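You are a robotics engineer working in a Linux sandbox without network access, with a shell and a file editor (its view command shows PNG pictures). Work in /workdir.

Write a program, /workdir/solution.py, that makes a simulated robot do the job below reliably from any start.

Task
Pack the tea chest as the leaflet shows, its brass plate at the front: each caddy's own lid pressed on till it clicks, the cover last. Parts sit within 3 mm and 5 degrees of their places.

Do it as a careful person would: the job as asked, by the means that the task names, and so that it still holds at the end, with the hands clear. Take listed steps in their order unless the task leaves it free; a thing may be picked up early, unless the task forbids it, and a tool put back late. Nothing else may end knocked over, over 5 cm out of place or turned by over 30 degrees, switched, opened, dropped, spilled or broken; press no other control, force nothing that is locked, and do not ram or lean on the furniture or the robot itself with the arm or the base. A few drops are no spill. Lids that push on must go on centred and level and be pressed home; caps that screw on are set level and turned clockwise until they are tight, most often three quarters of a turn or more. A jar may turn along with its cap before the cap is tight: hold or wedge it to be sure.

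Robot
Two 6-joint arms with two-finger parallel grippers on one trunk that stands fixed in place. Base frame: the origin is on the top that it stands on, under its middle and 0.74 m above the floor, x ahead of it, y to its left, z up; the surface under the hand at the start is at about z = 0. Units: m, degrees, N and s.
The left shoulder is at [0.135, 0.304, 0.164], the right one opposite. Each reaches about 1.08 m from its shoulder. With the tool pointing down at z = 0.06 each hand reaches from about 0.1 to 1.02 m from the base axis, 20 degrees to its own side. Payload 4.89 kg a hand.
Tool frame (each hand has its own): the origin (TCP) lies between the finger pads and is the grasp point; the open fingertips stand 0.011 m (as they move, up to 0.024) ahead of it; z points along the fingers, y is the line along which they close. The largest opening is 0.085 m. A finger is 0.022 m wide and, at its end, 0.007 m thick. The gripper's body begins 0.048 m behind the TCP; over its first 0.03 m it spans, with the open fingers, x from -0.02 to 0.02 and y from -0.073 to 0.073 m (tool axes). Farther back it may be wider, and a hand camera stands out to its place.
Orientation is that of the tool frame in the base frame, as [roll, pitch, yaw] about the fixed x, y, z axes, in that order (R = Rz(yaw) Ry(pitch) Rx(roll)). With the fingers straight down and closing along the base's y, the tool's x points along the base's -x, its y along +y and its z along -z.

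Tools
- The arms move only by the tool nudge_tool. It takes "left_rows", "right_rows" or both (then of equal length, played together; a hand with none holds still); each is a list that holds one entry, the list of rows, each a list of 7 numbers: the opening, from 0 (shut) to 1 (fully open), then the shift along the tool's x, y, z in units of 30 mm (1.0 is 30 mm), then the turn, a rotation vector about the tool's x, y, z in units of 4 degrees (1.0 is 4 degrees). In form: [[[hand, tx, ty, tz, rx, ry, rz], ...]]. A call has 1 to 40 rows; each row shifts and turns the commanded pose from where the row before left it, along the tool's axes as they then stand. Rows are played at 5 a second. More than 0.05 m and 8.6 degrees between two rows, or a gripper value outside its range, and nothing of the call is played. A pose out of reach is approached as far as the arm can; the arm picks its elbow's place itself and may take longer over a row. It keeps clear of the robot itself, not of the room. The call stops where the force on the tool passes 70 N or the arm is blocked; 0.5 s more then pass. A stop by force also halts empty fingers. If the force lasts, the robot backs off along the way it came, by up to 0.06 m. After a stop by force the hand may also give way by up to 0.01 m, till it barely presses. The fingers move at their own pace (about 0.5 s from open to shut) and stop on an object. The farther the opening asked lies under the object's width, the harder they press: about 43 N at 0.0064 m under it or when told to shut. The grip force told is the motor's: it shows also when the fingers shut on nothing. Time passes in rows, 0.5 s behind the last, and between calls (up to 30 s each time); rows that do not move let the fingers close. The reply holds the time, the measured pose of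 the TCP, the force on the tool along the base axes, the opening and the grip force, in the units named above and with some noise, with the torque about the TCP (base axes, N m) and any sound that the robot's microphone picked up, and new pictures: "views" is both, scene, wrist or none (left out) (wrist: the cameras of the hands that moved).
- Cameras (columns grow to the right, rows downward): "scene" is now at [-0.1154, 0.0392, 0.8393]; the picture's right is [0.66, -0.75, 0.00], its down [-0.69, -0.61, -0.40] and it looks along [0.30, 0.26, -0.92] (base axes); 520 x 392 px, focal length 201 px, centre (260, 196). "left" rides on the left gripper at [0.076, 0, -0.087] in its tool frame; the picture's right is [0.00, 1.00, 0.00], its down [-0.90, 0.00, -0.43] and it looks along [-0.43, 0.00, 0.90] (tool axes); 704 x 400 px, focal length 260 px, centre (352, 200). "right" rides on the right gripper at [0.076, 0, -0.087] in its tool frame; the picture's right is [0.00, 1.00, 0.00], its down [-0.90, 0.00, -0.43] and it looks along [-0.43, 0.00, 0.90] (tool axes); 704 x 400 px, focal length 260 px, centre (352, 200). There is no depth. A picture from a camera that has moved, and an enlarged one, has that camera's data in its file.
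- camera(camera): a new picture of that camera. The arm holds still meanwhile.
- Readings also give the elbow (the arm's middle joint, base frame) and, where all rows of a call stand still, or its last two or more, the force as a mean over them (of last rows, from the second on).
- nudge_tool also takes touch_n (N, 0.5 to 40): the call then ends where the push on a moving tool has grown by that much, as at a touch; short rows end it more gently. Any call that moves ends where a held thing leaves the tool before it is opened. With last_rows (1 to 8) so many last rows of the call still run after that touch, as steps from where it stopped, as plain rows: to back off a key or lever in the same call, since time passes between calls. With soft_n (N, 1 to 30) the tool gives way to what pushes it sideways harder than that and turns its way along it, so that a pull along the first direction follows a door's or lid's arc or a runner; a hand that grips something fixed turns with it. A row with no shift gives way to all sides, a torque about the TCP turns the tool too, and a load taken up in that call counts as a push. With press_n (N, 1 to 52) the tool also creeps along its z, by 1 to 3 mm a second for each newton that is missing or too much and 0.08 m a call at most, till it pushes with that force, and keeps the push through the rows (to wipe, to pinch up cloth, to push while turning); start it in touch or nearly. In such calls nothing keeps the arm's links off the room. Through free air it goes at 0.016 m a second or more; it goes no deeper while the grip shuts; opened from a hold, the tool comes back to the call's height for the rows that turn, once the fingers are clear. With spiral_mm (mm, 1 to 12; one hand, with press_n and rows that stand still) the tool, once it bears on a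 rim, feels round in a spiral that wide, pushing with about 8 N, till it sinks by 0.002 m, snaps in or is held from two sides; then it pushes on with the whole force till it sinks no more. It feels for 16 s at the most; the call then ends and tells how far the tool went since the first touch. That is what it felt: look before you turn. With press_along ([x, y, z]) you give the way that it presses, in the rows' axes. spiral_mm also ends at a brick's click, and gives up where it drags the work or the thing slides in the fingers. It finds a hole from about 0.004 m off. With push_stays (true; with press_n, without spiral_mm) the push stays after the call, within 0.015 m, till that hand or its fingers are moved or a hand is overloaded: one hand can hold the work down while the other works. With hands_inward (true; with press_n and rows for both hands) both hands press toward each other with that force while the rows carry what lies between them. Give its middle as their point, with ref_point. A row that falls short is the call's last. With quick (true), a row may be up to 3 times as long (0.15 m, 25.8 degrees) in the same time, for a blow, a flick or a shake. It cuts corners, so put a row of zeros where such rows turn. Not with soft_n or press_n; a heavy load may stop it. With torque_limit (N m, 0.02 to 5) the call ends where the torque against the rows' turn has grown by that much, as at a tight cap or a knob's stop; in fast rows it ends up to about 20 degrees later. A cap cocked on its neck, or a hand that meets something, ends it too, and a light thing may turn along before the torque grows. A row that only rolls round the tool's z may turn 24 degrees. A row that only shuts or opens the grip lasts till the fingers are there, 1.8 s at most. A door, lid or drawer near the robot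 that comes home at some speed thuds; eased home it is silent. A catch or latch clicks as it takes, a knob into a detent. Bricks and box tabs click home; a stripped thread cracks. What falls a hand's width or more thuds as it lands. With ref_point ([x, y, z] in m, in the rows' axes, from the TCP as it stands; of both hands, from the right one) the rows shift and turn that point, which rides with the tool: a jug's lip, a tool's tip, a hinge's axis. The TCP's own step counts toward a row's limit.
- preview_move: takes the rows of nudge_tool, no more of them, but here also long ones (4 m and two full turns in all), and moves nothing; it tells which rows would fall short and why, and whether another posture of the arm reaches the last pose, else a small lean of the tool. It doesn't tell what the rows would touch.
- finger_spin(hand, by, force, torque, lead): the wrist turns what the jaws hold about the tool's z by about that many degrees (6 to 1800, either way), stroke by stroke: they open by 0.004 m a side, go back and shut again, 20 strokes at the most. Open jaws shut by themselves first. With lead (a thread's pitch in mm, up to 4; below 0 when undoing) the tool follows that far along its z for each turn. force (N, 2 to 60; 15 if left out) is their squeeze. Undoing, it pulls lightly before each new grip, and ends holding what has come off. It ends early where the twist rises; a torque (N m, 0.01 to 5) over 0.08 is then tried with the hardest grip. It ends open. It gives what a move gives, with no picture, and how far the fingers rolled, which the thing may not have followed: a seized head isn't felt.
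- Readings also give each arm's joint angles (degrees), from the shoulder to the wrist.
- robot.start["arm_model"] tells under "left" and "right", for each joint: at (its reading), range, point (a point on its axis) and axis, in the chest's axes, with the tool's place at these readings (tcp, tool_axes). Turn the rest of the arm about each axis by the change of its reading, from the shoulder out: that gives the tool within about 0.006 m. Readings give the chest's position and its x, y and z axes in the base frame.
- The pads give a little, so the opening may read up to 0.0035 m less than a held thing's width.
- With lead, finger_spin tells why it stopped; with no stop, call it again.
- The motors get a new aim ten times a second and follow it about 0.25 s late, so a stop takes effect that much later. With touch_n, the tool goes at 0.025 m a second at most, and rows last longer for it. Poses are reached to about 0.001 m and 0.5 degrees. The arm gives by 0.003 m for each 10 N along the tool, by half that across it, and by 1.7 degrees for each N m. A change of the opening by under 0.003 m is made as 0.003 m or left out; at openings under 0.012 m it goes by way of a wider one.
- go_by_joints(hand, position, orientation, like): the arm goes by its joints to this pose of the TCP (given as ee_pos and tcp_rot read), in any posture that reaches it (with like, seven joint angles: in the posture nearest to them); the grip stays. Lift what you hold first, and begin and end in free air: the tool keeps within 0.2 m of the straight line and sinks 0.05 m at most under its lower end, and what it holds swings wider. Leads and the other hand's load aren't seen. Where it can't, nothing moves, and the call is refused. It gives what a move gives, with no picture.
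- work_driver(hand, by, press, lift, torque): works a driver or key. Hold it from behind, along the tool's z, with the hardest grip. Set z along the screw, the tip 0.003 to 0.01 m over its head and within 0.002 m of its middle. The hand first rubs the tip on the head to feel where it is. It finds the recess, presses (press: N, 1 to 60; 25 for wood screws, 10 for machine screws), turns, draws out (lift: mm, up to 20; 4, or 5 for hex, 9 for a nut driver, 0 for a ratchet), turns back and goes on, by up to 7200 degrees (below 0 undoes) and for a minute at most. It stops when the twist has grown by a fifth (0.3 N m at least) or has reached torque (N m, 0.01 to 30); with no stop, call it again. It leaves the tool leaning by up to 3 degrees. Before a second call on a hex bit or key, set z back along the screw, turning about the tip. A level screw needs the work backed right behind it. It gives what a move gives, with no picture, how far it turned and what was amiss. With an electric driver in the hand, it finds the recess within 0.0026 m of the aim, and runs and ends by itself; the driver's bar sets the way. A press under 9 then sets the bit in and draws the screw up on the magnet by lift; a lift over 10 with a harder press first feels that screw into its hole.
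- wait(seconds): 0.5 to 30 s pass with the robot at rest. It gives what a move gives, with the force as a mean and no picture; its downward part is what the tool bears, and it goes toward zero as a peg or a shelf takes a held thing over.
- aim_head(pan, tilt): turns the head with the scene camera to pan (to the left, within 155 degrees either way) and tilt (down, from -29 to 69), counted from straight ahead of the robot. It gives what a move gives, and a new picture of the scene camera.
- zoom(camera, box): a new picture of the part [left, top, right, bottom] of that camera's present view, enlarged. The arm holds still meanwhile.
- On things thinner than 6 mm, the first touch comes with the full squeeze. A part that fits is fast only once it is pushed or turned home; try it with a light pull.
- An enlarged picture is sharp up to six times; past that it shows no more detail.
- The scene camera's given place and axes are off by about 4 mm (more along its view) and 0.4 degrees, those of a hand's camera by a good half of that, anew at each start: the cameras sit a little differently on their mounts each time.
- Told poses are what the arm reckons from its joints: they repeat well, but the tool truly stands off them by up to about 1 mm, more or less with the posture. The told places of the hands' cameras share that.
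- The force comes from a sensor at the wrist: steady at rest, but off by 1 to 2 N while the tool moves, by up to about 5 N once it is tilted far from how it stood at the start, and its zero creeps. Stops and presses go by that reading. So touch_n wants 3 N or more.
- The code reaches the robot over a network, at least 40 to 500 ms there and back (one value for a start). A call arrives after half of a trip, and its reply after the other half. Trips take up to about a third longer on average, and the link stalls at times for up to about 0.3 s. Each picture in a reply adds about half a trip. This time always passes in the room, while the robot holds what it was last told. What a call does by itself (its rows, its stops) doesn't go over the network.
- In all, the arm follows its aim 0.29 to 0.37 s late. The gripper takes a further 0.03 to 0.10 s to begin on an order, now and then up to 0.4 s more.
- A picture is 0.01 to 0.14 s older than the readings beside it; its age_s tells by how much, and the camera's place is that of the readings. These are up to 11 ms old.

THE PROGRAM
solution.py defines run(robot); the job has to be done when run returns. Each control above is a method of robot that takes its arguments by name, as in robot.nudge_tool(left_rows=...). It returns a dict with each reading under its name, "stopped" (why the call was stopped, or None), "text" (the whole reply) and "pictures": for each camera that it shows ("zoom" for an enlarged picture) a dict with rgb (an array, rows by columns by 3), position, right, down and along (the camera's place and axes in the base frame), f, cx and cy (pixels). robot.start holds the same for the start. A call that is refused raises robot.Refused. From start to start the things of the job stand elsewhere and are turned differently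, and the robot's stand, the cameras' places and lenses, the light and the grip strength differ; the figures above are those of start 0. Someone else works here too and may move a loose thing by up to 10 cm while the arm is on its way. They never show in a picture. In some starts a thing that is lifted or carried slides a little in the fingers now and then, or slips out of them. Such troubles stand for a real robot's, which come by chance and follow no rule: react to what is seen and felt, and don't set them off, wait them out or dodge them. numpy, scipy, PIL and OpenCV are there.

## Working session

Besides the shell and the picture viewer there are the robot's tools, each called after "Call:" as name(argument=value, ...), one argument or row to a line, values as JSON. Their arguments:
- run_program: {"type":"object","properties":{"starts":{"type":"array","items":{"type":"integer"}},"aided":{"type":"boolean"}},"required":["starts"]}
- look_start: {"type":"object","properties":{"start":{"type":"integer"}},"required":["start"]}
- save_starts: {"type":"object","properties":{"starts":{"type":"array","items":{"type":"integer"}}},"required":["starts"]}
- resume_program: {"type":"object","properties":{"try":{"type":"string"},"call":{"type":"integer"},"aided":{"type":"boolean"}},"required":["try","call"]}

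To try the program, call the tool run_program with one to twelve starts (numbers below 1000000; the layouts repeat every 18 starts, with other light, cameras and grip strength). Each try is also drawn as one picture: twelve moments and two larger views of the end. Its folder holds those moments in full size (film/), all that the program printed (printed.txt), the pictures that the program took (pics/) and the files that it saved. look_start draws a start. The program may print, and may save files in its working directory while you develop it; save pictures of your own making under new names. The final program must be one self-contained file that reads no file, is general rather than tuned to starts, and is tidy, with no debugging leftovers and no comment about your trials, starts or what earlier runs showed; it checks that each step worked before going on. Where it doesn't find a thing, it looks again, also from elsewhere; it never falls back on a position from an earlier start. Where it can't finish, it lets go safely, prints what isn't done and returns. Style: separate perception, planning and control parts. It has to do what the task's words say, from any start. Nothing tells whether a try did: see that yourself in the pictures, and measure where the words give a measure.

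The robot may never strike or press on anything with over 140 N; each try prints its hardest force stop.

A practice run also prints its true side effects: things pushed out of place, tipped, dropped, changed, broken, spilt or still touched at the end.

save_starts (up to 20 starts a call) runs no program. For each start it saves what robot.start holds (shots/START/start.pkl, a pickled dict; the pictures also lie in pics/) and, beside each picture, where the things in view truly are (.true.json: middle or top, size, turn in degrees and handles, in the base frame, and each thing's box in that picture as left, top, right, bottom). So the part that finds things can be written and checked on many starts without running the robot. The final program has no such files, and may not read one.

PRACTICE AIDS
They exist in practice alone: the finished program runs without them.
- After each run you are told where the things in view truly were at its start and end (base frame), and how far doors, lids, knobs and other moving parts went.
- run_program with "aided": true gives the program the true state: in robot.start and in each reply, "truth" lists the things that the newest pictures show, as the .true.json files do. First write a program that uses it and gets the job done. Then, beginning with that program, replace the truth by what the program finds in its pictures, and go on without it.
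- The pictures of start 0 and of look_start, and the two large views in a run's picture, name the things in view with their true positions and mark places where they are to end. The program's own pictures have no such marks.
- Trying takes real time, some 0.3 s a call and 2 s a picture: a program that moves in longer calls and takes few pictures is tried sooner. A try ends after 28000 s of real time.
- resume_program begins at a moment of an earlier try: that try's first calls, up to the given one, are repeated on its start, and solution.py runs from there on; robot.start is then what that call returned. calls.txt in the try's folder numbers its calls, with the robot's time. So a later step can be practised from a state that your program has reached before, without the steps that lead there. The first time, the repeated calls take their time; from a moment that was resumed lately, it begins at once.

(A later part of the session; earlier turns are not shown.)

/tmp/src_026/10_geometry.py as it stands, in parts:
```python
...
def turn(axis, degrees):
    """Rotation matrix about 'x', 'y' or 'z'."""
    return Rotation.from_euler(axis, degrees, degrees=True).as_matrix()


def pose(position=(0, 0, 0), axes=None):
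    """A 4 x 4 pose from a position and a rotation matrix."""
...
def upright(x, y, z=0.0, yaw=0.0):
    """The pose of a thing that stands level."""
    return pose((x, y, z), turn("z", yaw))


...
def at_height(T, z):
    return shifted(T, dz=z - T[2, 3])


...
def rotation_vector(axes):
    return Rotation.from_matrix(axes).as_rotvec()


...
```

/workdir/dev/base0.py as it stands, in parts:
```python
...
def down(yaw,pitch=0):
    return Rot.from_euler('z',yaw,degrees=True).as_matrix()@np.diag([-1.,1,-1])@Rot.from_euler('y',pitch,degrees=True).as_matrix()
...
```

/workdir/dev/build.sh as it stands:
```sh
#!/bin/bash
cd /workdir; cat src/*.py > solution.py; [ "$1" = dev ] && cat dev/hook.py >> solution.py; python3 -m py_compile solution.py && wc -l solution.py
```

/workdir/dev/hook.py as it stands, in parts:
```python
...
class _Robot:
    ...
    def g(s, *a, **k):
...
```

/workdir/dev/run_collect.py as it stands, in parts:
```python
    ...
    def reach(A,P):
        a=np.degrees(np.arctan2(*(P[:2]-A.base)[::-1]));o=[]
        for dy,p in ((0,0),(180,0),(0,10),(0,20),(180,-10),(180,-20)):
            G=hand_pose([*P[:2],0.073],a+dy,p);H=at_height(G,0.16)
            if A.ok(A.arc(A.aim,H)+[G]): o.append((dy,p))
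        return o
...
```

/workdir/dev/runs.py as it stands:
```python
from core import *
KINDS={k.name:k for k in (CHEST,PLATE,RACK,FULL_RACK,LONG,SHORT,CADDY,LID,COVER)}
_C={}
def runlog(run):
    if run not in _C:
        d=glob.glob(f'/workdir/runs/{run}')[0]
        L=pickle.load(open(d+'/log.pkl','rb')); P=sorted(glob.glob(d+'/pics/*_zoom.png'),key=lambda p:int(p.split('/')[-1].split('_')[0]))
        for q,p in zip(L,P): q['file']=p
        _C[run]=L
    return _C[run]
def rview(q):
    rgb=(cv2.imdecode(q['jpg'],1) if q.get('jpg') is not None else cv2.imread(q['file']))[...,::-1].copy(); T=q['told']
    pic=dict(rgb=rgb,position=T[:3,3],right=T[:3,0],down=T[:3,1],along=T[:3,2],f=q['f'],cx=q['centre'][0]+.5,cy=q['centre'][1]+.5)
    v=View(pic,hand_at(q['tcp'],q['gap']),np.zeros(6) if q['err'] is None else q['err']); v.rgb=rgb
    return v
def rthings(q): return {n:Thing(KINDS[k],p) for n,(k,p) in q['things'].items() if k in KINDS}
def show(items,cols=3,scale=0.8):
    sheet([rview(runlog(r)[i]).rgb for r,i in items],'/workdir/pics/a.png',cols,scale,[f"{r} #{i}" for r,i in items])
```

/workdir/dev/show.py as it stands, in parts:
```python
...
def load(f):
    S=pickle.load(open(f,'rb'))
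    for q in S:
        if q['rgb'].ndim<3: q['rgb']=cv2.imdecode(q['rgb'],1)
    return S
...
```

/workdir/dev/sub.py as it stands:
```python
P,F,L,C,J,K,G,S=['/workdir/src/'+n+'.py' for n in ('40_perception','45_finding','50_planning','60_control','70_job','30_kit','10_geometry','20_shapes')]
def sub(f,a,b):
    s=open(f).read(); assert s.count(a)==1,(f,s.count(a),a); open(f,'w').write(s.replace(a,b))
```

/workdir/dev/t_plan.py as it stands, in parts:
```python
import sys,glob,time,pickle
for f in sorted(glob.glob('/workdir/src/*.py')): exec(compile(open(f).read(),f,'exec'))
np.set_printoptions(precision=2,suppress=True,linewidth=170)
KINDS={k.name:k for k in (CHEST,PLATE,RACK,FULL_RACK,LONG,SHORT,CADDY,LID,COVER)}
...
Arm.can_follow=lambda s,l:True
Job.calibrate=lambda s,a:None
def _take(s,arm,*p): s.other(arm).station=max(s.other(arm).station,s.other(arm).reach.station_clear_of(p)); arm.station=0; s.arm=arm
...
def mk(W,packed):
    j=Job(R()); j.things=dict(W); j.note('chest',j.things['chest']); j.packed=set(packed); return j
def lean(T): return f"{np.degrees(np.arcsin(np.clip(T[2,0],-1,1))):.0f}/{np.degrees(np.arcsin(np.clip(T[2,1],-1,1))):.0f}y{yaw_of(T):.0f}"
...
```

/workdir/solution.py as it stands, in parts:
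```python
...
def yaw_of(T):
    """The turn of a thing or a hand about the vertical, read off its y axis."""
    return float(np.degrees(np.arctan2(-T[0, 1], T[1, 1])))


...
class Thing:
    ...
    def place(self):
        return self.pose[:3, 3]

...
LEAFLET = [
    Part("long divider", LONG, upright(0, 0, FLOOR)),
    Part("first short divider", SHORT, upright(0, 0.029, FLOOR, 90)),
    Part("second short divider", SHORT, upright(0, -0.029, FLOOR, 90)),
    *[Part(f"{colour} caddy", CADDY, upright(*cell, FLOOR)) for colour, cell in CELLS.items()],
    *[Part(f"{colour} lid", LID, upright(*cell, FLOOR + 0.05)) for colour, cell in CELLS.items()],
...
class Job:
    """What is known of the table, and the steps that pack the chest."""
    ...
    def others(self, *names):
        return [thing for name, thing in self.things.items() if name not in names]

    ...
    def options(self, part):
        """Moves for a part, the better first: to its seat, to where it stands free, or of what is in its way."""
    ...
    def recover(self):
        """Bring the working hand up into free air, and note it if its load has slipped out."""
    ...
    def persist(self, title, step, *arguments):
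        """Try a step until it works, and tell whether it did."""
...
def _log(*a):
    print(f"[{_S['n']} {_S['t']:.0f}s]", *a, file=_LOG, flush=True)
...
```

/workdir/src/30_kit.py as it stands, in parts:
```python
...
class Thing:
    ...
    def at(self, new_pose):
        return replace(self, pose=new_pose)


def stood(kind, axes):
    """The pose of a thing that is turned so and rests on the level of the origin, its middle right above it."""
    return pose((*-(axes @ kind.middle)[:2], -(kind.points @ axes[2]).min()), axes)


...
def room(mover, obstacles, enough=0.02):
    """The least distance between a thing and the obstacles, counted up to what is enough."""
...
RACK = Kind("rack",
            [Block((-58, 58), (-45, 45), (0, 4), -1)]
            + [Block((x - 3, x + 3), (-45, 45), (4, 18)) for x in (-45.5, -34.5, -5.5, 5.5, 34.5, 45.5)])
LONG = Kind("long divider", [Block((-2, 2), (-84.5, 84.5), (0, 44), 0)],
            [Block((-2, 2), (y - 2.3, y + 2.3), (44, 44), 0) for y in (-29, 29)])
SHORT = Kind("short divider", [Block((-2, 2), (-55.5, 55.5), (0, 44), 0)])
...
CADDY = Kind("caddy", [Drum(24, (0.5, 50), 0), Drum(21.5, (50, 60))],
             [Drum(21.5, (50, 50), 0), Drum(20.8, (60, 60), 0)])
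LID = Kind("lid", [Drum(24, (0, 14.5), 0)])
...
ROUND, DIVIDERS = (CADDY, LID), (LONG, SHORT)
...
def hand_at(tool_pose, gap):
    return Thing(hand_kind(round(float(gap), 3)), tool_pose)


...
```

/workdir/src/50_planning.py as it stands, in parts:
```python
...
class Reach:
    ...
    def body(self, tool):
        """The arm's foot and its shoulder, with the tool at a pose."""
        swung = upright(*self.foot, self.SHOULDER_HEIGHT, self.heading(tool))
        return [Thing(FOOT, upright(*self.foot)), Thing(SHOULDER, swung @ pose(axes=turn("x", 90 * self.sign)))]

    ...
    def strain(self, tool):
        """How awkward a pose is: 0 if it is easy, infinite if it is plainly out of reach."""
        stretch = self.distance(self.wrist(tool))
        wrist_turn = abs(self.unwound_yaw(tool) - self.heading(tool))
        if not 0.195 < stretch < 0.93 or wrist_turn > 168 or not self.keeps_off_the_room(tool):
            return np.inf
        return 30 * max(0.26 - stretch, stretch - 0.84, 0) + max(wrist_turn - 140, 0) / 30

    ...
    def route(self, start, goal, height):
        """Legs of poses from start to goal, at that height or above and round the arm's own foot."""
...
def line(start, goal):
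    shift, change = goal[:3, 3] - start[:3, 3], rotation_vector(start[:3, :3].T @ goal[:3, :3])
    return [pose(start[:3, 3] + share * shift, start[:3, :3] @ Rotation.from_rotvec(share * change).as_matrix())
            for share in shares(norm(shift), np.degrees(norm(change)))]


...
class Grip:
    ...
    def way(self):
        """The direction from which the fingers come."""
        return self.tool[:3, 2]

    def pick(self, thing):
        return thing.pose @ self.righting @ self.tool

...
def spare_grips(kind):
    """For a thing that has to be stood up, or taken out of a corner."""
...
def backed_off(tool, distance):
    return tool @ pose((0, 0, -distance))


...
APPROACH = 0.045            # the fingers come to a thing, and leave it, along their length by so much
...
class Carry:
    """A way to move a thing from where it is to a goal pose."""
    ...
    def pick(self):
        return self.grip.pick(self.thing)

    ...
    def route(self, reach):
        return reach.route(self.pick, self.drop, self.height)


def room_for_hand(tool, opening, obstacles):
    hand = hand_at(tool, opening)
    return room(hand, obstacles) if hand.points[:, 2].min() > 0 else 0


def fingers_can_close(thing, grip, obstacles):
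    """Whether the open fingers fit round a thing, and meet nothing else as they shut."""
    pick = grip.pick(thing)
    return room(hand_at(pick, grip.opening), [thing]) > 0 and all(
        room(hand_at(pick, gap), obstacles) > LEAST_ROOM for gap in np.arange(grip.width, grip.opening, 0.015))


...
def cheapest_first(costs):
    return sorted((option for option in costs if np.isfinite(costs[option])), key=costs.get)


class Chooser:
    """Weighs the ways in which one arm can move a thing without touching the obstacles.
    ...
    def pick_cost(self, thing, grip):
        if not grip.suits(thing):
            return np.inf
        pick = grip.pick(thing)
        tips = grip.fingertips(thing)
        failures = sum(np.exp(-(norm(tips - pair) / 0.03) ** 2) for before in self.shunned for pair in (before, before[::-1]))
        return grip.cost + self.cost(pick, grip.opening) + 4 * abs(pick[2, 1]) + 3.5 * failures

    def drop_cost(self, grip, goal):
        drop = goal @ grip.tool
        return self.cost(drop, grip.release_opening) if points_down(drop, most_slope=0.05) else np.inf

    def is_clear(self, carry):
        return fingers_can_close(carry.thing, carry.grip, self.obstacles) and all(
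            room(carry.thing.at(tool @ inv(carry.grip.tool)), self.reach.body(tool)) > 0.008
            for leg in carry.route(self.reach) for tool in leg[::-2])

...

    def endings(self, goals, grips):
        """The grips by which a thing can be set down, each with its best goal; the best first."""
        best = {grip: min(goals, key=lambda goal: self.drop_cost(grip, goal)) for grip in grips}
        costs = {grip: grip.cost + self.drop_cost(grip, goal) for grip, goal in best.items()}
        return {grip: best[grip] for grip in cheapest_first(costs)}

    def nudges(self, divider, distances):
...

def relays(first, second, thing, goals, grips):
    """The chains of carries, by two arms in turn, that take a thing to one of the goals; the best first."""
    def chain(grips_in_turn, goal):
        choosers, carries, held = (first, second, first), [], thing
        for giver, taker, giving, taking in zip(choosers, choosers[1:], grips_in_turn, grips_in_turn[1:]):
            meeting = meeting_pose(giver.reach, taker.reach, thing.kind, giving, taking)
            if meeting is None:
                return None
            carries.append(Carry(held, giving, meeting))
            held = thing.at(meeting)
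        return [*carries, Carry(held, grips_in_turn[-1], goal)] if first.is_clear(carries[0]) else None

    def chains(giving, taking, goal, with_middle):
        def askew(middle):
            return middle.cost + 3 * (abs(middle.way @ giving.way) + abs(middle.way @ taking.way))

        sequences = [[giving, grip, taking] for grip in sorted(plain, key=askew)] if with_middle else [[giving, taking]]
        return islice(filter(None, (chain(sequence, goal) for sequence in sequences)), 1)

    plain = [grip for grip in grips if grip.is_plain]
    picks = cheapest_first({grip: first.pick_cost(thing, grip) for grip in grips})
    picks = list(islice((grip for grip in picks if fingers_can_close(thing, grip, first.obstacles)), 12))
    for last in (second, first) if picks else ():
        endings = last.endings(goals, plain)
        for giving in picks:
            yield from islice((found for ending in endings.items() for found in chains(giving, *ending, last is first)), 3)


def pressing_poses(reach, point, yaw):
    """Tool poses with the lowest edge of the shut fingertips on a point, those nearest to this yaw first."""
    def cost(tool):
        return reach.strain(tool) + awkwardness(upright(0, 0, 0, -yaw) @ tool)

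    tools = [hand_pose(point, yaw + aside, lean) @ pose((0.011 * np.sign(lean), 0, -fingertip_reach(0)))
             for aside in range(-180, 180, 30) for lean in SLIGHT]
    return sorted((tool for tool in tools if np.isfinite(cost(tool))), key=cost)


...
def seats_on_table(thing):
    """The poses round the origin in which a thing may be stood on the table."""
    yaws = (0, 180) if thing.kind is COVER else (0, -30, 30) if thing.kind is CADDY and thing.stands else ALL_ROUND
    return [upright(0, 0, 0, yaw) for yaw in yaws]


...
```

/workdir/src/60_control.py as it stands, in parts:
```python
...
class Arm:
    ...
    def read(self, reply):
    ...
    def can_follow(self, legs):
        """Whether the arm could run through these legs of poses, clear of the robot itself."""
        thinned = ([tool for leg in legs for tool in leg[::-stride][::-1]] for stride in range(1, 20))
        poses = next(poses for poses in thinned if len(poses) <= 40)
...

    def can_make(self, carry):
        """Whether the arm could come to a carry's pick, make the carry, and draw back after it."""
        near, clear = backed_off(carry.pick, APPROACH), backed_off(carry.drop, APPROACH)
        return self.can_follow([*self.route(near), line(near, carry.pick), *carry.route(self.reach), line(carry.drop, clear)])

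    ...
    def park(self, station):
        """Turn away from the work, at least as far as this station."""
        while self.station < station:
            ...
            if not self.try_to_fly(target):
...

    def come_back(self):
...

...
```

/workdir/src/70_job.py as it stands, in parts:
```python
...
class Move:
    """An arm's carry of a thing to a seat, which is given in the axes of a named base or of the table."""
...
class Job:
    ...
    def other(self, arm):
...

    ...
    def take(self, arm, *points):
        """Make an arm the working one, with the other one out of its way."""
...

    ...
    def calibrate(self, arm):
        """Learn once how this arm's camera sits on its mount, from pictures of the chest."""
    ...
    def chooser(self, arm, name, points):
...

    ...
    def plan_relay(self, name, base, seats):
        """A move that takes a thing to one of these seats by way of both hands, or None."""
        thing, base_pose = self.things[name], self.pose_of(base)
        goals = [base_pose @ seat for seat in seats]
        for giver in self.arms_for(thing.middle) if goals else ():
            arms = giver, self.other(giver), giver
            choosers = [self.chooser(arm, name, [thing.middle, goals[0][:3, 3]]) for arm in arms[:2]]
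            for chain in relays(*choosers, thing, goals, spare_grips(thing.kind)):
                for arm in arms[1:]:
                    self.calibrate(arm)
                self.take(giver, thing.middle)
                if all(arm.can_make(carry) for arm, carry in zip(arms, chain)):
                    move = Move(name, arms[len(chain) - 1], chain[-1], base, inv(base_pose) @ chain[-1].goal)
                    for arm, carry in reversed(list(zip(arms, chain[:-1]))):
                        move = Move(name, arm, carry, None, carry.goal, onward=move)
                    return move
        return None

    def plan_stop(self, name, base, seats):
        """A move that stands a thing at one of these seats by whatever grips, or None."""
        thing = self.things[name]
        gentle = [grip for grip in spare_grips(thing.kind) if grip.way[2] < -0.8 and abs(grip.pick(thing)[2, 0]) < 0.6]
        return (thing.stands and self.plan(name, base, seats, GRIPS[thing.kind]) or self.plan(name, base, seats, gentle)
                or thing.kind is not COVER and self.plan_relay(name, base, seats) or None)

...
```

```bash
cd /workdir/dev; cat > t_rank.py <<'E'
exec(open('/workdir/dev/t_plan.py').read().split("if __name__")[0])
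d,W=pickle.load(open('keep/lay10.pkl','rb')); W={n:Thing(KINDS[k],p) for n,(k,p) in W.items()}
W={n:t for n,t in W.items() if n in('chest','rack','cover')}
j=mk(W,()); rng=np.random.default_rng(0)
mp=meeting_pose; N=[0]
def meeting_pose(*a): N[0]+=1; return mp(*a)
for kind,axes in ((CADDY,turn('x',90)),(CADDY,turn('z',70)@turn('x',90)@turn('z',37)),(CADDY,turn('x',180)),(LID,turn('x',180)),(SHORT,turn('y',90)),(LONG,turn('z',50)@turn('y',90))):
    th=Thing(kind,upright(.22,-.15)@stood(kind,axes)); j.things['x']=th
    giver=j.arms[1]; ch=[j.chooser(a,'x',[th.middle]) for a in (giver,j.other(giver))]
    grips=spare_grips(kind); plain=[g for g in grips if g.is_plain]
    goals=[upright(.25,-.2)@s for s in seats_on_table(th)] if kind in ROUND else [W['rack'].pose@upright(0,0,.004,y) for y in (0,180)]
    if kind in DIVIDERS: ch=[Chooser(c.reach,[o for o in c.obstacles if o.kind is not RACK],[]) for c in ch]
    t0=time.time(); picks=cheapest_first({g:ch[0].pick_cost(th,g) for g in grips}); t1=time.time()
    print(kind.name,len(grips),len(plain),'picks',len(picks),f'{t1-t0:.1f}s',[lean(g.pick(th)) for g in picks[:8]])
    for last in (ch[1],ch[0]):
        t0=time.time(); E=last.endings(goals,plain); print('  endings',len(E),f'{time.time()-t0:.1f}s',end=' ')
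        for giving in picks[:3]:
            out=[]; t0=time.time(); N[0]=0
            for i,(taking,goal) in enumerate(E.items()):
                if last is ch[1]:
                    if meeting_pose(ch[0].reach,ch[1].reach,kind,giving,taking) is not None: out.append(i)
                    if len(out)>2: break
                else:
                    M=sorted(plain,key=lambda m:m.cost+3*(abs(m.way@giving.way)+abs(m.way@taking.way)))
                    out.append(next((k for k,m in enumerate(M[:400]) if meeting_pose(ch[0].reach,ch[1].reach,kind,giving,m) is not None and meeting_pose(ch[1].reach,ch[0].reach,kind,m,taking) is not None),None))
                    if i>3: break
            print(out,f'{N[0]}/{time.time()-t0:.1f}s',end=' ')
        print(flush=True)
E
timeout 560 python3 t_rank.py 2>&1 | cut -c1-220
```

```text
caddy 2688 1344 picks 61 0.2s ['0/0y-90', '0/0y90', '0/0y-90', '0/0y90', '-0/15y-90', '0/-15y-90', '0/15y90', '-0/-15y90']
  endings 648 0.4s [0, 12, 24] 25/0.0s [0, 12, 24] 25/0.0s [0, 12, 24] 25/0.0s 
  endings 648 0.3s [None, None, None, None, None] 2410/2.2s [None, None, None, None, None] 2410/2.2s [None, None, None, None, None] 2410/2.2s 
caddy 2688 1344 picks 71 0.2s ['30/7y-20', '30/7y-20', '28/22y-20', '28/22y-20', '-28/22y-20', '30/-8y-20', '30/7y-20', '45/7y-20']
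  endings 648 0.4s [] 648/0.3s [] 648/0.3s [] 648/0.3s 
  endings 648 0.4s [36, 36, 14, 4, 0] 156/0.3s [36, 36, 14, 4, 0] 168/0.3s [62, 39, 39, 25, 25] 262/0.4s 
caddy 2688 1344 picks 856 0.7s ['0/0y-0', '0/0y15', '0/0y-15', '0/0y30', '0/0y30', '0/0y30', '0/0y-30', '0/0y45']
  endings 648 0.4s [360, 361, 362] 363/0.0s [360, 361, 362] 363/0.0s [360, 361, 362] 363/0.0s 
  endings 648 0.4s [0, None, None, None, None] 2358/2.5s [None, None, None, None, None] 2945/3.1s [None, 4, None, None, None] 2362/2.5s 
lid 864 432 picks 140 0.2s ['0/0y30', '0/0y45', '0/0y60', '0/0y75', '0/0y-75', '0/0y90', '0/0y-90', '0/0y30']
  endings 192 0.1s [124, 125, 126] 127/0.0s [122, 123, 124] 125/0.0s [120, 121, 122] 123/0.0s 
  endings 192 0.1s [None, None, None, None, None] 2200/1.1s [None, None, None, None, None] 2200/1.1s [None, None, None, None, None] 2200/1.0s 
short divider 2208 648 picks 72 0.2s ['0/0y-90', '0/0y-90', '0/0y90', '0/0y90', '0/0y-90', '0/0y90', '0/0y-90', '0/0y90']
  endings 196 0.1s [5, 6, 9] 10/0.0s [4, 7, 8] 9/0.0s [5, 6, 9] 10/0.0s 
  endings 130 0.1s [16, 0, 16, 0, 0] 50/0.1s [2, 19, 2, 19, 8] 72/0.1s [16, 0, 16, 0, 0] 50/0.1s 
long divider 2208 648 picks 104 0.2s ['0/0y-40', '0/0y-40', '0/0y-40', '15/0y-40', '0/0y-40', '-15/0y-40', '15/0y-40', '0/0y-40']
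  endings 194 0.1s [1, 3, 5] 6/0.0s [0, 1, 2] 3/0.0s [0, 1, 2] 3/0.0s 
  endings 126 0.1s [1, 0, 0, 0, 0] 12/0.0s [1, 0, 0, 0, 0] 12/0.0s [2, 6, 2, 6, 10] 44/0.1s 
```

```bash
cd /workdir/dev; cat > t_x.py <<'E'
exec(open('/workdir/dev/t_plan.py').read().split("if __name__")[0])
d,W=pickle.load(open('keep/lay10.pkl','rb')); W={n:Thing(KINDS[k],p) for n,(k,p) in W.items()}
W={n:t for n,t in W.items() if n in('chest','rack','cover')}
j=mk(W,())
th=Thing(CADDY,upright(.22,-.15)@stood(CADDY,turn('z',70)@turn('x',90)@turn('z',37))); j.things['x']=th
c=j.chooser(j.arms[1],'x',[th.middle])
for g in spare_grips(CADDY)[-96:]:
    p=g.pick(th)
    if p[2,2]<-.98: print(lean(p),p[:3,3],g.opening,c.pick_cost(th,g),c.reach.strain(p),room_for_hand(p,g.opening,c.obstacles),room_for_hand(p,g.opening,c.reach.body(p)),[ (o.kind.name,round(room(hand_at(p,g.opening),[o]),3)) for o in c.obstacles])
E
python3 t_x.py | cut -c1-250; grep -n "def hand_pose" -A5 ../src/10_geometry.py
```

```text
-0/7y-20 [ 0.21 -0.15  0.03] 0.064 inf 0.0 -0.004429171332045803 0.02 [('chest', np.float64(-0.004)), ('rack', 0.02), ('cover', 0.02), ("arm's foot", 0.02), ('shoulder', 0.02)]
-0/7y-20 [ 0.21 -0.15  0.03] 0.053 inf 0.0 -0.001973133097063512 0.02 [('chest', np.float64(-0.002)), ('rack', 0.02), ('cover', 0.02), ("arm's foot", 0.02), ('shoulder', 0.02)]
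-0/-7y160 [ 0.21 -0.15  0.03] 0.064 inf 0.0 -0.004429171332045817 0.02 [('chest', np.float64(-0.004)), ('rack', 0.02), ('cover', 0.02), ("arm's foot", 0.02), ('shoulder', 0.02)]
-0/-7y160 [ 0.21 -0.15  0.03] 0.053 inf 0.0 -0.001973133097063512 0.02 [('chest', np.float64(-0.002)), ('rack', 0.02), ('cover', 0.02), ("arm's foot", 0.02), ('shoulder', 0.02)]
0/-8y-20 [ 0.21 -0.15  0.03] 0.064 inf 0.0 -0.004732013735624541 0.02 [('chest', np.float64(-0.005)), ('rack', 0.02), ('cover', 0.02), ("arm's foot", 0.02), ('shoulder', 0.02)]
0/-8y-20 [ 0.21 -0.15  0.03] 0.053 inf 0.0 -0.0009909038127622477 0.02 [('chest', np.float64(-0.001)), ('rack', 0.02), ('cover', 0.02), ("arm's foot", 0.02), ('shoulder', 0.02)]
0/8y160 [ 0.21 -0.15  0.03] 0.064 inf 0.0 -0.004732013735624541 0.02 [('chest', np.float64(-0.005)), ('rack', 0.02), ('cover', 0.02), ("arm's foot", 0.02), ('shoulder', 0.02)]
0/8y160 [ 0.21 -0.15  0.03] 0.053 inf 0.0 -0.0009909038127622338 0.02 [('chest', np.float64(-0.001)), ('rack', 0.02), ('cover', 0.02), ("arm's foot", 0.02), ('shoulder', 0.02)]
24:def hand_pose(position, yaw, pitch=0.0):
25-    """Fingers down, turned by yaw (0: camera toward the robot), leaning about the closing line."""
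26-    return pose(position, turn("z", yaw) @ FINGERS_DOWN @ turn("y", pitch))
27-
28-
29-def shifted(T, dx=0.0, dy=0.0, dz=0.0):
```

```bash
cd /workdir/dev; timeout 570 python3 t_plan.py 'range(0,200,5)' 2>&1 | cut -c1-150 > /tmp/old_plan.txt; wc -l /tmp/old_plan.txt; grep -c STUCK /tmp/old_plan.txt; head -12 /tmp/old_plan.txt; grep -n "if __name__" -A7 t_plan.py | tail -1 | cut -c200-500
```

```text
9 /tmp/old_plan.txt
0
0 long div t109 z38 rack l:w44g 13/-19y48>-16/33y-148 r:w4 16/33y-32>-30/0y90  | SEAT 1s
5 second s t96 z4 rack l:w44g 1/-6y-72>30/30y95 r:w4 -0/-45y150>-45/0y90  | SEAT 1s
10 first sh t90 z2 rack l:w44g 0/-0y-26>-0/45y-150 r:w4 0/-45y-150>0/0y90  | SEAT 1s
15 first sh t93 z34 rack l:w44 6/3y-12>-22/-25y-16 r:w4 12/-32y-124>-45/0y90  | SEAT 1s
20 second s t0 z26 SEAT 0s
25 second s t32 z22 rack l:w4R25 3/-6y-75>0/0y-90  | SEAT 1s
30 green ca t0 z31 SEAT 1s
35 red cadd t0 z31 SEAT 1s
40 green li t180 z7 tab r:w48 0/0y-60>28/-53y-124 l:w48 68/-0y90>-45/0y-0  | SEAT 1s
t divider' in W and not j.things['second short divider'].stands else [])),f"{time.time()-t0:.0f}s",flush=True)
```

```bash
cd /workdir/dev; cat > e17.py <<'E'
from sub import *
s=open(L).read()
a=s.index('def relays('); b=s.index('def pressing_poses(')
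s=s[:a]+'''def passes(giver, taker, carry_to, giving, costs):
    """The carries that end where a second hand can take the thing over, each with that hand's grip; the best first."""
    for taking in sorted(costs, key=lambda grip: costs[grip] + 3 * abs(grip.way @ giving.way)):
        meeting = meeting_pose(giver.reach, taker.reach, carry_to.kind, giving, taking)
        if meeting is not None:
            yield Carry(carry_to, giving, meeting), taking


def relays(first, second, thing, picks, goals):
    """The chains of carries, by two arms in turn, that take a thing from these picks to a goal; the short ones first."""
    plain = {grip: grip.cost for grip in spare_grips(thing.kind) if grip.is_plain}
    endings = {chooser: chooser.endings(goals, plain) for chooser in (first, second)}

    def finished(giver, taker, held, giving):
        goal_for, costs = endings[taker]
        return ([carry, Carry(held.at(carry.goal), taking, goal_for[taking])]
                for carry, taking in passes(giver, taker, held, giving, costs))

    def direct(pick):
        return islice(finished(first, second, thing, pick), 12)

    def there_and_back(pick):
        return ([carry, *rest] for carry, middle in islice(passes(first, second, thing, pick, plain), 24)
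                for rest in islice(finished(second, first, thing.at(carry.goal), middle), 1))

    for chains, pick in product((direct, there_and_back), picks):
        yield from islice((chain for chain in chains(pick) if first.is_clear(chain[0])), 3)


'''.replace('carry_to','thing')+s[b:]
open(L,'w').write(s)
sub(L,'''        """The grips by which a thing can be set down, each with its best goal; the best first."""
        best = {grip: min(goals, key=lambda goal: self.drop_cost(grip, goal)) for grip in grips}
        costs = {grip: grip.cost + self.drop_cost(grip, goal) for grip, goal in best.items()}
        return {grip: best[grip] for grip in cheapest_first(costs)}
''','''        """The best goal for each grip, and the costs of those grips by which a thing can be set down."""
        best = {grip: min(goals, key=lambda goal: self.drop_cost(grip, goal)) for grip in grips}
        costs = {grip: grip.cost + self.drop_cost(grip, goal) for grip, goal in best.items()}
        return best, {grip: costs[grip] for grip in cheapest_first(costs)}
''')
sub(L,'''    def endings(self''','''    def picks(self, thing, grips):
        """The grips by which a thing can be taken, the best first and no two nearly alike."""
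        given = []
        for grip in cheapest_first({grip: self.pick_cost(thing, grip) for grip in grips}):
            if not any(map(grip.is_like, given)) and fingers_can_close(thing, grip, self.obstacles):
                given.append(grip)
                yield grip

    def endings(self''')
sub(L,'''    def pick(self, thing):
''','''    def is_like(self, other):
        change = inv(self.tool) @ other.tool
        return norm(change[:3, 3]) < 0.008 and np.degrees(norm(rotation_vector(change[:3, :3]))) < 10

    def pick(self, thing):
''')
sub(L,'''def meeting_pose(''','''@lru_cache(maxsize=None)
def meeting_pose(''')
sub(C,'''    def can_make(self, carry):''','''    def can_take(self, pick):
        """Whether the arm could come to a pick and rise from it."""
        near = backed_off(pick, APPROACH)
        return self.can_follow([*self.route(near), line(near, pick), line(pick, at_height(pick, self.travel_height))])

    def can_make(self, carry):''')
s=open(J).read()
a=s.index('            for chain in relays(*choosers'); b=s.index('    def plan_stop(')
s=s[:a]+'''            picks = list(islice(choosers[0].picks(thing, spare_grips(thing.kind)), 40))
            if not picks:
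                continue
            for arm in arms[1:]:
                self.calibrate(arm)
            self.take(giver, thing.middle)
            picks = list(islice((grip for grip in picks if giver.can_take(grip.pick(thing))), 8))
            chains = list(islice((chain for chain in relays(*choosers, thing, picks, goals) if giver.can_make(chain[0])), 30))
            for arm in arms[:2] if chains else ():      # each is to be tried out with the other one aside
                arm.come_back()
                arm.park(1)
            for chain in chains:
                if all(arm.can_make(carry) for arm, carry in zip(arms[1:], chain[1:])):
                    self.take(giver, thing.middle)
                    move = Move(name, arms[len(chain) - 1], chain[-1], base, inv(base_pose) @ chain[-1].goal)
                    for arm, carry in reversed(list(zip(arms, chain[:-1]))):
                        move = Move(name, arm, carry, None, carry.goal, onward=move)
                    return move
        return None

'''+s[b:]
open(J,'w').write(s)
E
cp -r ../src backup/src_051; python3 e17.py; sed -i 's/^Job.calibrate=lambda s,a:None/Job.calibrate=lambda s,a:None; Arm.park=Arm.come_back=lambda s,*a:None/' t_plan.py; echo ok
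```

```text
ok
```

```bash
cd /workdir/dev; timeout 570 python3 t_plan.py 'range(0,200)' 2>&1 | cut -c1-170 > /tmp/new_plan.txt; wc -l /tmp/new_plan.txt; grep -c STUCK /tmp/new_plan.txt; awk '{t=$NF; sub("s","",t); if (t+0>8) print}' /tmp/new_plan.txt | head; grep STUCK /tmp/new_plan.txt | cut -c1-100 | head -20;  grep "^\(0\|5\|10\|15\|40\|45\) " /tmp/new_plan.txt
```

```text
41 /tmp/new_plan.txt
4
27 red cadd t90 z24 tab l:w48 30/-6y-5>60/0y90 r:w48 0/60y-0>0/0y-0  | SEAT 16s
33 white ca t90 z24 tab l:w48 -0/-0y40>45/-0y90 r:w48 21/38y-39>0/0y-0  | SEAT 18s
34 green ca t90 z24 tab l:w48 0/0y-26>-45/-0y-90 r:w48 21/38y-39>0/0y-0  | SEAT 17s
36 green ca t0 z30 STUCK drags 0 73s
38 yellow c t90 z24 tab r:w48 0/-14y22>45/-0y-90 l:w48 -30/-30y-55>0/0y-0  | SEAT 23s
40 green li t180 z7 tab r:w48 0/0y-60>-28/-53y124 l:w48 -68/-0y-90>45/0y-0  | SEAT 9s
2 second s t39 z20 STUCK drags 0 1s
7 first sh t75 z24 cover>tab l:w22 0/0y8>0/0y-0  | STUCK drags 18 6s
23 second s t82 z32 STUCK drags 0 1s
36 green ca t0 z30 STUCK drags 0 73s
0 long div t109 z38 rack l:w44g 13/-19y48>-16/33y-148 r:w4 16/33y-32>-30/0y90  | SEAT 1s
5 second s t96 z4 rack l:w44g 1/-6y-72>30/30y95 r:w4 -0/-45y150>-45/0y90  | SEAT 2s
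10 first sh t90 z2 rack l:w44g 0/-0y-26>-0/45y-150 r:w4 0/-45y-150>0/0y90  | SEAT 2s
15 first sh t93 z34 rack l:w44 6/3y-12>33/-38y57 r:w4 -18/50y36>-45/0y90  | SEAT 1s
40 green li t180 z7 tab r:w48 0/0y-60>-28/-53y124 l:w48 -68/-0y-90>45/0y-0  | SEAT 9s
```

```bash
cd /workdir/dev; sed 's#/workdir/src/#/workdir/dev/backup/src_051/#' t_plan.py > /tmp/t_plan_old.py; timeout 200 python3 /tmp/t_plan_old.py '[2,7,23,27,36]' 2>&1 | cut -c1-170; python3 - <<'E'
import pickle,numpy as np
np.set_printoptions(precision=3,suppress=True)
RES={**pickle.load(open('keep/r1.pkl','rb')),**pickle.load(open('keep/r2.pkl','rb'))}
name,p,W,packed=RES[36]; print(name,p[:3,3],packed); print({k:v[1][:3,3].round(3).tolist() for k,v in W.items() if np.linalg.norm(v[1][:2,3]-p[:2,3])<.2})
E
```

```text
2 second s t39 z20 STUCK drags 0 1s
7 first sh t75 z24 cover>tab l:w22 0/0y8>0/0y-0  | STUCK drags 18 6s
23 second s t82 z32 STUCK drags 0 1s
27 red cadd t90 z24 tab l:w48 30/-6y-5>60/-0y90 r:w48 -38/-38y117>0/0y-0  | SEAT 3s
36 green ca t0 z30 STUCK drags 0 77s
green caddy [ 0.279 -0.163 -0.   ] {'second short divider', 'first short divider', 'long divider'}
{'chest': [0.289, -0.014, 0.0], 'yellow caddy': [0.279, -0.163, 0.0], 'blue caddy': [0.16, -0.074, 0.0], 'white caddy': [0.203, -0.334, 0.0], 'black caddy': [0.211, -0.239, 0.0], 'red lid': [0.372, -0.178, 0.0], 'yellow lid': [0.438, -0.108, 0.0], 'blue lid': [0.396, -0.259, 0.0], 'white lid': [0.45, -0.185, 0.0], 'long divider': [0.289, -0.014, 0.008], 'first short divider': [0.289, 0.015, 0.008], 'second short divider': [0.289, -0.043, 0.008]}
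```

```bash
cd /workdir; cat > dev/hook_feas.py <<'E'

# ======== feasibility of lying caddies, by previews only ========
def _lean(T): return f"{np.degrees(np.arcsin(np.clip(T[2,0],-1,1))):.0f}/{np.degrees(np.arcsin(np.clip(T[2,1],-1,1))):.0f}y{yaw_of(T):.0f}"
class _V:
    def frames(s,p): return np.ones(1,bool)
def _pack(job):
    global is_bare
    job.persist('stock', job.take_stock)
    for arm in job.arms: job.calibrate(arm)
    is_bare = lambda *a: True
    Job.survey = lambda s,*a: [_V()]
    rng = np.random.default_rng(int(job.things['chest'].place[0]*1e6))
    part = next(p for p in LEAFLET if p.name == 'blue caddy')
    for n in ('green caddy','red caddy','yellow caddy'): del job.things[n]
    cy = job.things['chest'].place[1]; done = 0
    while done < _N:
        spot = (rng.uniform(0.0,.16), rng.uniform(-.3,.3)) if done % 3 else (rng.uniform(.05,.5), cy + rng.uniform(-.5,.2))
        yaw = rng.uniform(-180,180)
        th = Thing(CADDY, upright(*spot,0,yaw) @ stood(CADDY, turn('x',90) @ turn('z',rng.uniform(0,360))))
        if room(th, job.others(part.name) + [a.reach.body(a.tool)[0] for a in job.arms]) < 0.001 or norm(np.array(spot) - (-.03,0)) < .08: continue
        done += 1
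        job.things[part.name] = th; n0, c0, s0 = _S['n'], _time.process_time(), _S['t']
        _log('CASE', np.round(spot,3), round(yaw))
        try: m = next(filter(None, job.options(part)), None)
        except Setback as e: m = None; print('setback', e); job.recover()
        txt = '' if m else 'NONE'
        if m and m.name != part.name: txt += m.name + '> '
        while m:
            txt += f"{m.arm.side[0]} {_lean(m.carry.pick)}>{_lean(m.carry.drop)} | "; m = m.onward
        print(f"({spot[0]:.2f},{spot[1]:.2f}) y{yaw:.0f} calls {_S['n']-n0} cpu {_time.process_time()-c0:.0f} sim {_S['t']-s0:.0f}: {txt}", flush=True)
Job.pack = _pack
_N = 14; _TMAX = 9000
E
dev/build.sh dev; cat dev/hook_feas.py >> solution.py
```

```text
2672 solution.py
```

Call:
run_program(
  starts=[10,18],
)

```text
start 10: the program ran to its end; ended at 464 s after 897 calls; force stops 0; side effects: none; picture: runs/052_start10/film.png
truly, at the start (base frame, m): long divider middle [0.287, 0.22, 0.026], turned -90.0 degrees; short divider middle [0.247, 0.22, 0.026], turned -90.0 degrees; short divider middle [0.207, 0.22, 0.026], turned -90.0 degrees; green tea caddy middle [0.296, -0.259, 0.03], turned -90.0 degrees; red tea caddy middle [0.075, -0.249, 0.03], turned -75.0 degrees; yellow tea caddy middle [0.28, -0.162, 0.03], turned -83.0 degrees; blue tea caddy middle [0.159, -0.075, 0.03], turned -105.0 degrees; white tea caddy middle [0.203, -0.335, 0.03], turned -67.0 degrees; black tea caddy middle [0.211, -0.24, 0.03], turned -115.0 degrees; chest cover middle [0.389, 0.218, 0.037], turned -85.0 degrees; green caddy lid middle [0.367, -0.349, 0.008], turned -105.0 degrees; red caddy lid middle [0.373, -0.179, 0.008], turned -87.0 degrees; yellow caddy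 lid middle [0.436, -0.107, 0.008], turned -72.0 degrees; blue caddy lid middle [0.397, -0.259, 0.008], turned -79.0 degrees; white caddy lid middle [0.447, -0.18, 0.008], turned -90.0 degrees; black caddy lid middle [0.42, 0.04, 0.008], turned -106.0 degrees
truly, at the end (base frame, m): long divider middle [0.287, 0.22, 0.026], turned -90.0 degrees; short divider middle [0.247, 0.22, 0.026], turned -90.0 degrees; short divider middle [0.207, 0.22, 0.026], turned -90.0 degrees; green tea caddy middle [0.296, -0.259, 0.03], turned -90.0 degrees; red tea caddy middle [0.075, -0.249, 0.03], turned -75.0 degrees; yellow tea caddy middle [0.28, -0.162, 0.03], turned -83.0 degrees; blue tea caddy middle [0.159, -0.075, 0.03], turned -105.0 degrees; white tea caddy middle [0.203, -0.335, 0.03], turned -67.0 degrees; black tea caddy middle [0.211, -0.24, 0.03], turned -115.0 degrees; chest cover middle [0.389, 0.218, 0.037], turned -85.0 degrees; green caddy lid middle [0.367, -0.349, 0.008], turned -105.0 degrees; red caddy lid middle [0.373, -0.179, 0.008], turned -87.0 degrees; yellow caddy lid middle [0.436, -0.107, 0.008], turned -72.0 degrees; blue caddy lid middle [0.397, -0.259, 0.008], turned -79.0 degrees; white caddy lid middle [0.447, -0.18, 0.008], turned -90.0 degrees; black caddy lid middle [0.42, 0.04, 0.008], turned -106.0 degrees
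(0.32,-0.38) y16 calls 44 cpu 5 sim 16: r 30/6y-74>45/0y-90 | l 45/-0y90>67/-0y90 | r -67/-0y90>15/0y-0 | 
(0.06,-0.07) y138 calls 61 cpu 13 sim 23: r 27/24y48>45/0y-90 | l 45/-0y90>68/-0y90 | r 67/0y-90>-15/0y-0 | 
(0.12,-0.06) y92 calls 43 cpu 16 sim 24: r -0/0y2>-45/0y60 | l 21/38y111>0/0y-0 | 
(0.16,0.03) y-50 calls 43 cpu 16 sim 23: r -0/-6y40>45/-0y-60 | l 0/45y-150>0/0y-0 | 
(0.11,-0.16) y-48 calls 64 cpu 29 sim 35: r 0/7y42>-38/21y98 | l -0/45y-150>-68/0y-90 | r 68/-0y-90>-15/0y-0 | 
(0.05,-0.25) y25 calls 70 cpu 28 sim 51: l -0/3y-65>-45/-0y-90 | r -43/-11y101>0/0y-0 | 
(0.28,-0.18) y-77 calls 46 cpu 13 sim 27: l 0/5y13>45/-0y90 | r 38/-21y-112>0/0y-0 | 
(0.09,-0.06) y67 calls 47 cpu 4 sim 18: l -0/16y-23>-45/-0y-90 | r -0/45y0>0/0y0 | 
(0.02,-0.30) y109 calls 144 cpu 11 sim 52: NONE
(0.27,-0.44) y-165 calls 40 cpu 7 sim 16: r -0/-9y-75>45/-0y-90 | l -0/-45y-0>0/0y-0 | 
(0.09,0.02) y-170 calls 90 cpu 8 sim 23: l 27/-26y-80>60/0y90 | r -49/26y74>0/0y-0 | 
(0.13,0.07) y-103 calls 39 cpu 20 sim 27: l -0/-3y-13>45/-0y90 | r 0/45y-0>0/0y-0 | 
(0.24,-0.41) y63 calls 42 cpu 2 sim 26: l 0/-16y-27>-45/-0y-90 | r 0/45y-0>0/0y-0 | 
(0.02,-0.23) y-163 calls 72 cpu 10 sim 32: l 0/7y-73>45/0y90 | r -11/43y21>0/0y-0 | 
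0 done real 544 cpu 193 sim 464 calls 897 pics 14

start 18: the program ran to its end; ended at 472 s after 855 calls; force stops 0; side effects: none; picture: runs/052_start18/film.png
truly, at the start (base frame, m): green tea caddy middle [0.223, 0.137, 0.03], turned -2.0 degrees; red tea caddy middle [0.061, 0.156, 0.03], turned 16.0 degrees; yellow tea caddy middle [0.242, 0.204, 0.03], turned -90.0 degrees; blue tea caddy middle [0.101, 0.233, 0.03], turned -81.0 degrees; white tea caddy middle [0.183, 0.057, 0.03], turned -105.0 degrees; black tea caddy middle [0.135, 0.147, 0.03], turned -99.0 degrees; chest cover middle [0.339, 0.668, 0.037], turned -96.0 degrees; green caddy lid middle [0.288, 0.023, 0.008], turned -91.0 degrees; red caddy lid middle [0.31, 0.221, 0.008], turned -100.0 degrees; yellow caddy lid middle [0.374, 0.298, 0.008], turned -9.0 degrees; blue caddy lid middle [0.38, 0.133, 0.008], turned -95.0 degrees; white caddy lid middle [0.392, 0.22, 0.008], turned -87.0 degrees; black caddy lid middle [0.374, 0.388, 0.008], turned -83.0 degrees; leaflet middle [0.543, -0.065, 0.133], turned -90.0 degrees; leaflet middle [0.537, 0.42, 0.133], turned -90.0 degrees; tea glass middle [0.395, -0.125, 0.053], turned -90.0 degrees
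truly, at the end (base frame, m): long divider middle [0.237, 0.62, 0.026], turned -90.0 degrees; short divider middle [0.197, 0.62, 0.026], turned -90.0 degrees; short divider middle [0.157, 0.62, 0.026], turned -90.0 degrees; green tea caddy middle [0.223, 0.137, 0.03], turned -2.0 degrees; red tea caddy middle [0.061, 0.156, 0.03], turned 16.0 degrees; yellow tea caddy middle [0.242, 0.204, 0.03], turned -90.0 degrees; blue tea caddy middle [0.101, 0.233, 0.03], turned -81.0 degrees; white tea caddy middle [0.183, 0.057, 0.03], turned -105.0 degrees; black tea caddy middle [0.135, 0.147, 0.03], turned -99.0 degrees; chest cover middle [0.339, 0.668, 0.037], turned -96.0 degrees; green caddy lid middle [0.288, 0.023, 0.008], turned -91.0 degrees; red caddy lid middle [0.31, 0.221, 0.008], turned -100.0 degrees; yellow caddy lid middle [0.374, 0.298, 0.008], turned -9.0 degrees; blue caddy lid middle [0.38, 0.133, 0.008], turned -95.0 degrees; white caddy lid middle [0.392, 0.22, 0.008], turned -87.0 degrees; black caddy lid middle [0.374, 0.388, 0.008], turned -83.0 degrees
(0.31,-0.07) y129 calls 39 cpu 23 sim 33: l -0/6y39>-45/-0y-90 | r -11/43y21>0/0y-0 | 
(0.06,-0.02) y-83 calls 50 cpu 23 sim 31: l 0/2y7>45/-0y90 | r 11/43y-21>0/0y-0 | 
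(0.04,0.07) y101 calls 67 cpu 4 sim 15: l 30/8y11>45/-0y90 | r -45/-0y90>-68/0y90 | l 67/0y90>-15/0y-0 | 
(0.08,-0.06) y50 calls 54 cpu 20 sim 30: r 0/4y140>45/-0y-90 | l -38/-21y-68>0/0y-0 | 
(0.08,0.25) y30 calls 48 cpu 9 sim 25: r 0/4y120>43/-11y-71 | l -0/45y-150>15/0y-15 | 
(0.10,-0.04) y-103 calls 50 cpu 5 sim 16: r -0/-2y-13>45/0y-90 | l 38/21y112>0/0y-0 | 
(0.13,0.03) y123 calls 50 cpu 23 sim 32: r -0/2y33>-45/-0y120 | l 11/43y-171>0/0y-0 | 
(0.12,-0.19) y-40 calls 63 cpu 27 sim 34: r -0/-20y50>-38/21y98 | l -0/45y-150>-68/0y-90 | r -67/-0y90>15/0y-0 | 
(0.11,0.24) y98 calls 46 cpu 13 sim 32: r -0/3y8>-43/11y109 | l 0/45y-150>15/0y-15 | 
(0.39,0.03) y-47 calls 39 cpu 2 sim 12: r -0/-1y43>45/-0y-90 | l -43/11y-101>0/0y-0 | 
(0.03,-0.07) y-154 calls 138 cpu 29 sim 59: l 30/-7y-64>60/-0y90 | r 0/60y-0>0/0y-0 | 
(0.05,-0.08) y-73 calls 57 cpu 10 sim 25: l 30/4y17>60/0y90 | r -13/57y28>0/0y-0 | 
(0.47,0.02) y131 calls 39 cpu 10 sim 19: l -0/4y41>-45/-0y-90 | r -43/11y79>0/0y-0 | 
(0.08,0.11) y39 calls 57 cpu 5 sim 13: l 29/14y-51>45/-0y90 | r 45/0y-90>67/0y-90 | l -68/0y-90>15/0y-15 | 
0 done real 554 cpu 217 sim 471 calls 855 pics 14
```

```bash
cd /workdir/dev; cat > t_x.py <<'E'
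from runs import *
L=runlog('051_start115'); I=[i for i,q in enumerate(L) if 'anyhow' in q and q['anyhow'][1]=='cover']; print(I)
show([('051_start115',I[0]-k) for k in (2,1,0)]+[('051_start115',I[3]-k) for k in (2,1,0)],3,0.75)
E
python3 t_x.py; grep -n "def paint_of" -A8 ../src/*.py | cut -c1-170;  grep -n "def is_painted" -A12 ../src/*.py | cut -c1-190; grep -n "^PAINTS\|^PALE_WOOD\|WOOD =" -A2 ../src/*.py | cut -c1-190
```

```text
[119, 122, 125, 128, 131, 134, 137, 140, 143, 146, 149, 152, 155, 158, 161]
../src/45_finding.py:169:def paint_of(name):
../src/45_finding.py-170-    plain = {"rack": PAINTS["black"], "cover": DARK_WOOD}
../src/45_finding.py-171-    return PAINTS.get(name.split()[0], plain.get(name, PALE_WOOD))
../src/45_finding.py-172-
../src/45_finding.py-173-
../src/45_finding.py-174-def paint_misfit(name, thing):
../src/45_finding.py-175-    return thing.misfits[list(PAINTS).index(name.split()[0])] if thing.kind in ROUND else 0
../src/45_finding.py-176-
../src/45_finding.py-177-
../src/45_finding.py:157:def is_painted(view, colours, paint):
../src/45_finding.py-158-    """Which colours may be those of a paint, in the light or in the shade."""
../src/45_finding.py-159-    misfits = [tint_misfits(tint_of(view, colours) + (0, 0, shade), paint, 0.4) for shade in (0, 0.33)]
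../src/45_finding.py-160-    return np.minimum(*misfits) < 0.15 + 0.2 * norm(paint)
../src/45_finding.py-161-
../src/45_finding.py-162-
../src/45_finding.py-163-def colour_misfits(view, thing):
../src/45_finding.py-164-    """How badly each paint explains a caddy's or a lid's tint. From afar a thin rim looks faded."""
../src/45_finding.py-165-    faintest = 0.2 if norm(view.eye - thing.place) / view.f > 0.6 * MM else 0.8
../src/45_finding.py-166-    return tint_misfits(tint(view, thing, PAINTED_SPOTS[thing.kind]), list(PAINTS.values()), faintest)
../src/45_finding.py-167-
../src/45_finding.py-168-
../src/45_finding.py-169-def paint_of(name):
../src/45_finding.py:79:PAINTS = {"red": (0.95, -0.28, -0.22), "green": (-0.86, 0.06, -0.2), "blue": (-0.66, 1.23, -0.15),
../src/45_finding.py-80-          "yellow": (0.05, -1.07, 0.0), "white": (-0.11, 0.32, 0.0), "black": (-0.12, 0.4, -0.52)}
../src/45_finding.py:81:PALE_WOOD, DARK_WOOD = (0.04, -0.08, 0.0), (0.25, 0.1, -0.35)
../src/45_finding.py-82-SHEEN = np.array([-0.03, 0.1, -0.07])       # what any glossy paint fades to
../src/45_finding.py-83-WORST_MISFIT = 0.35
```

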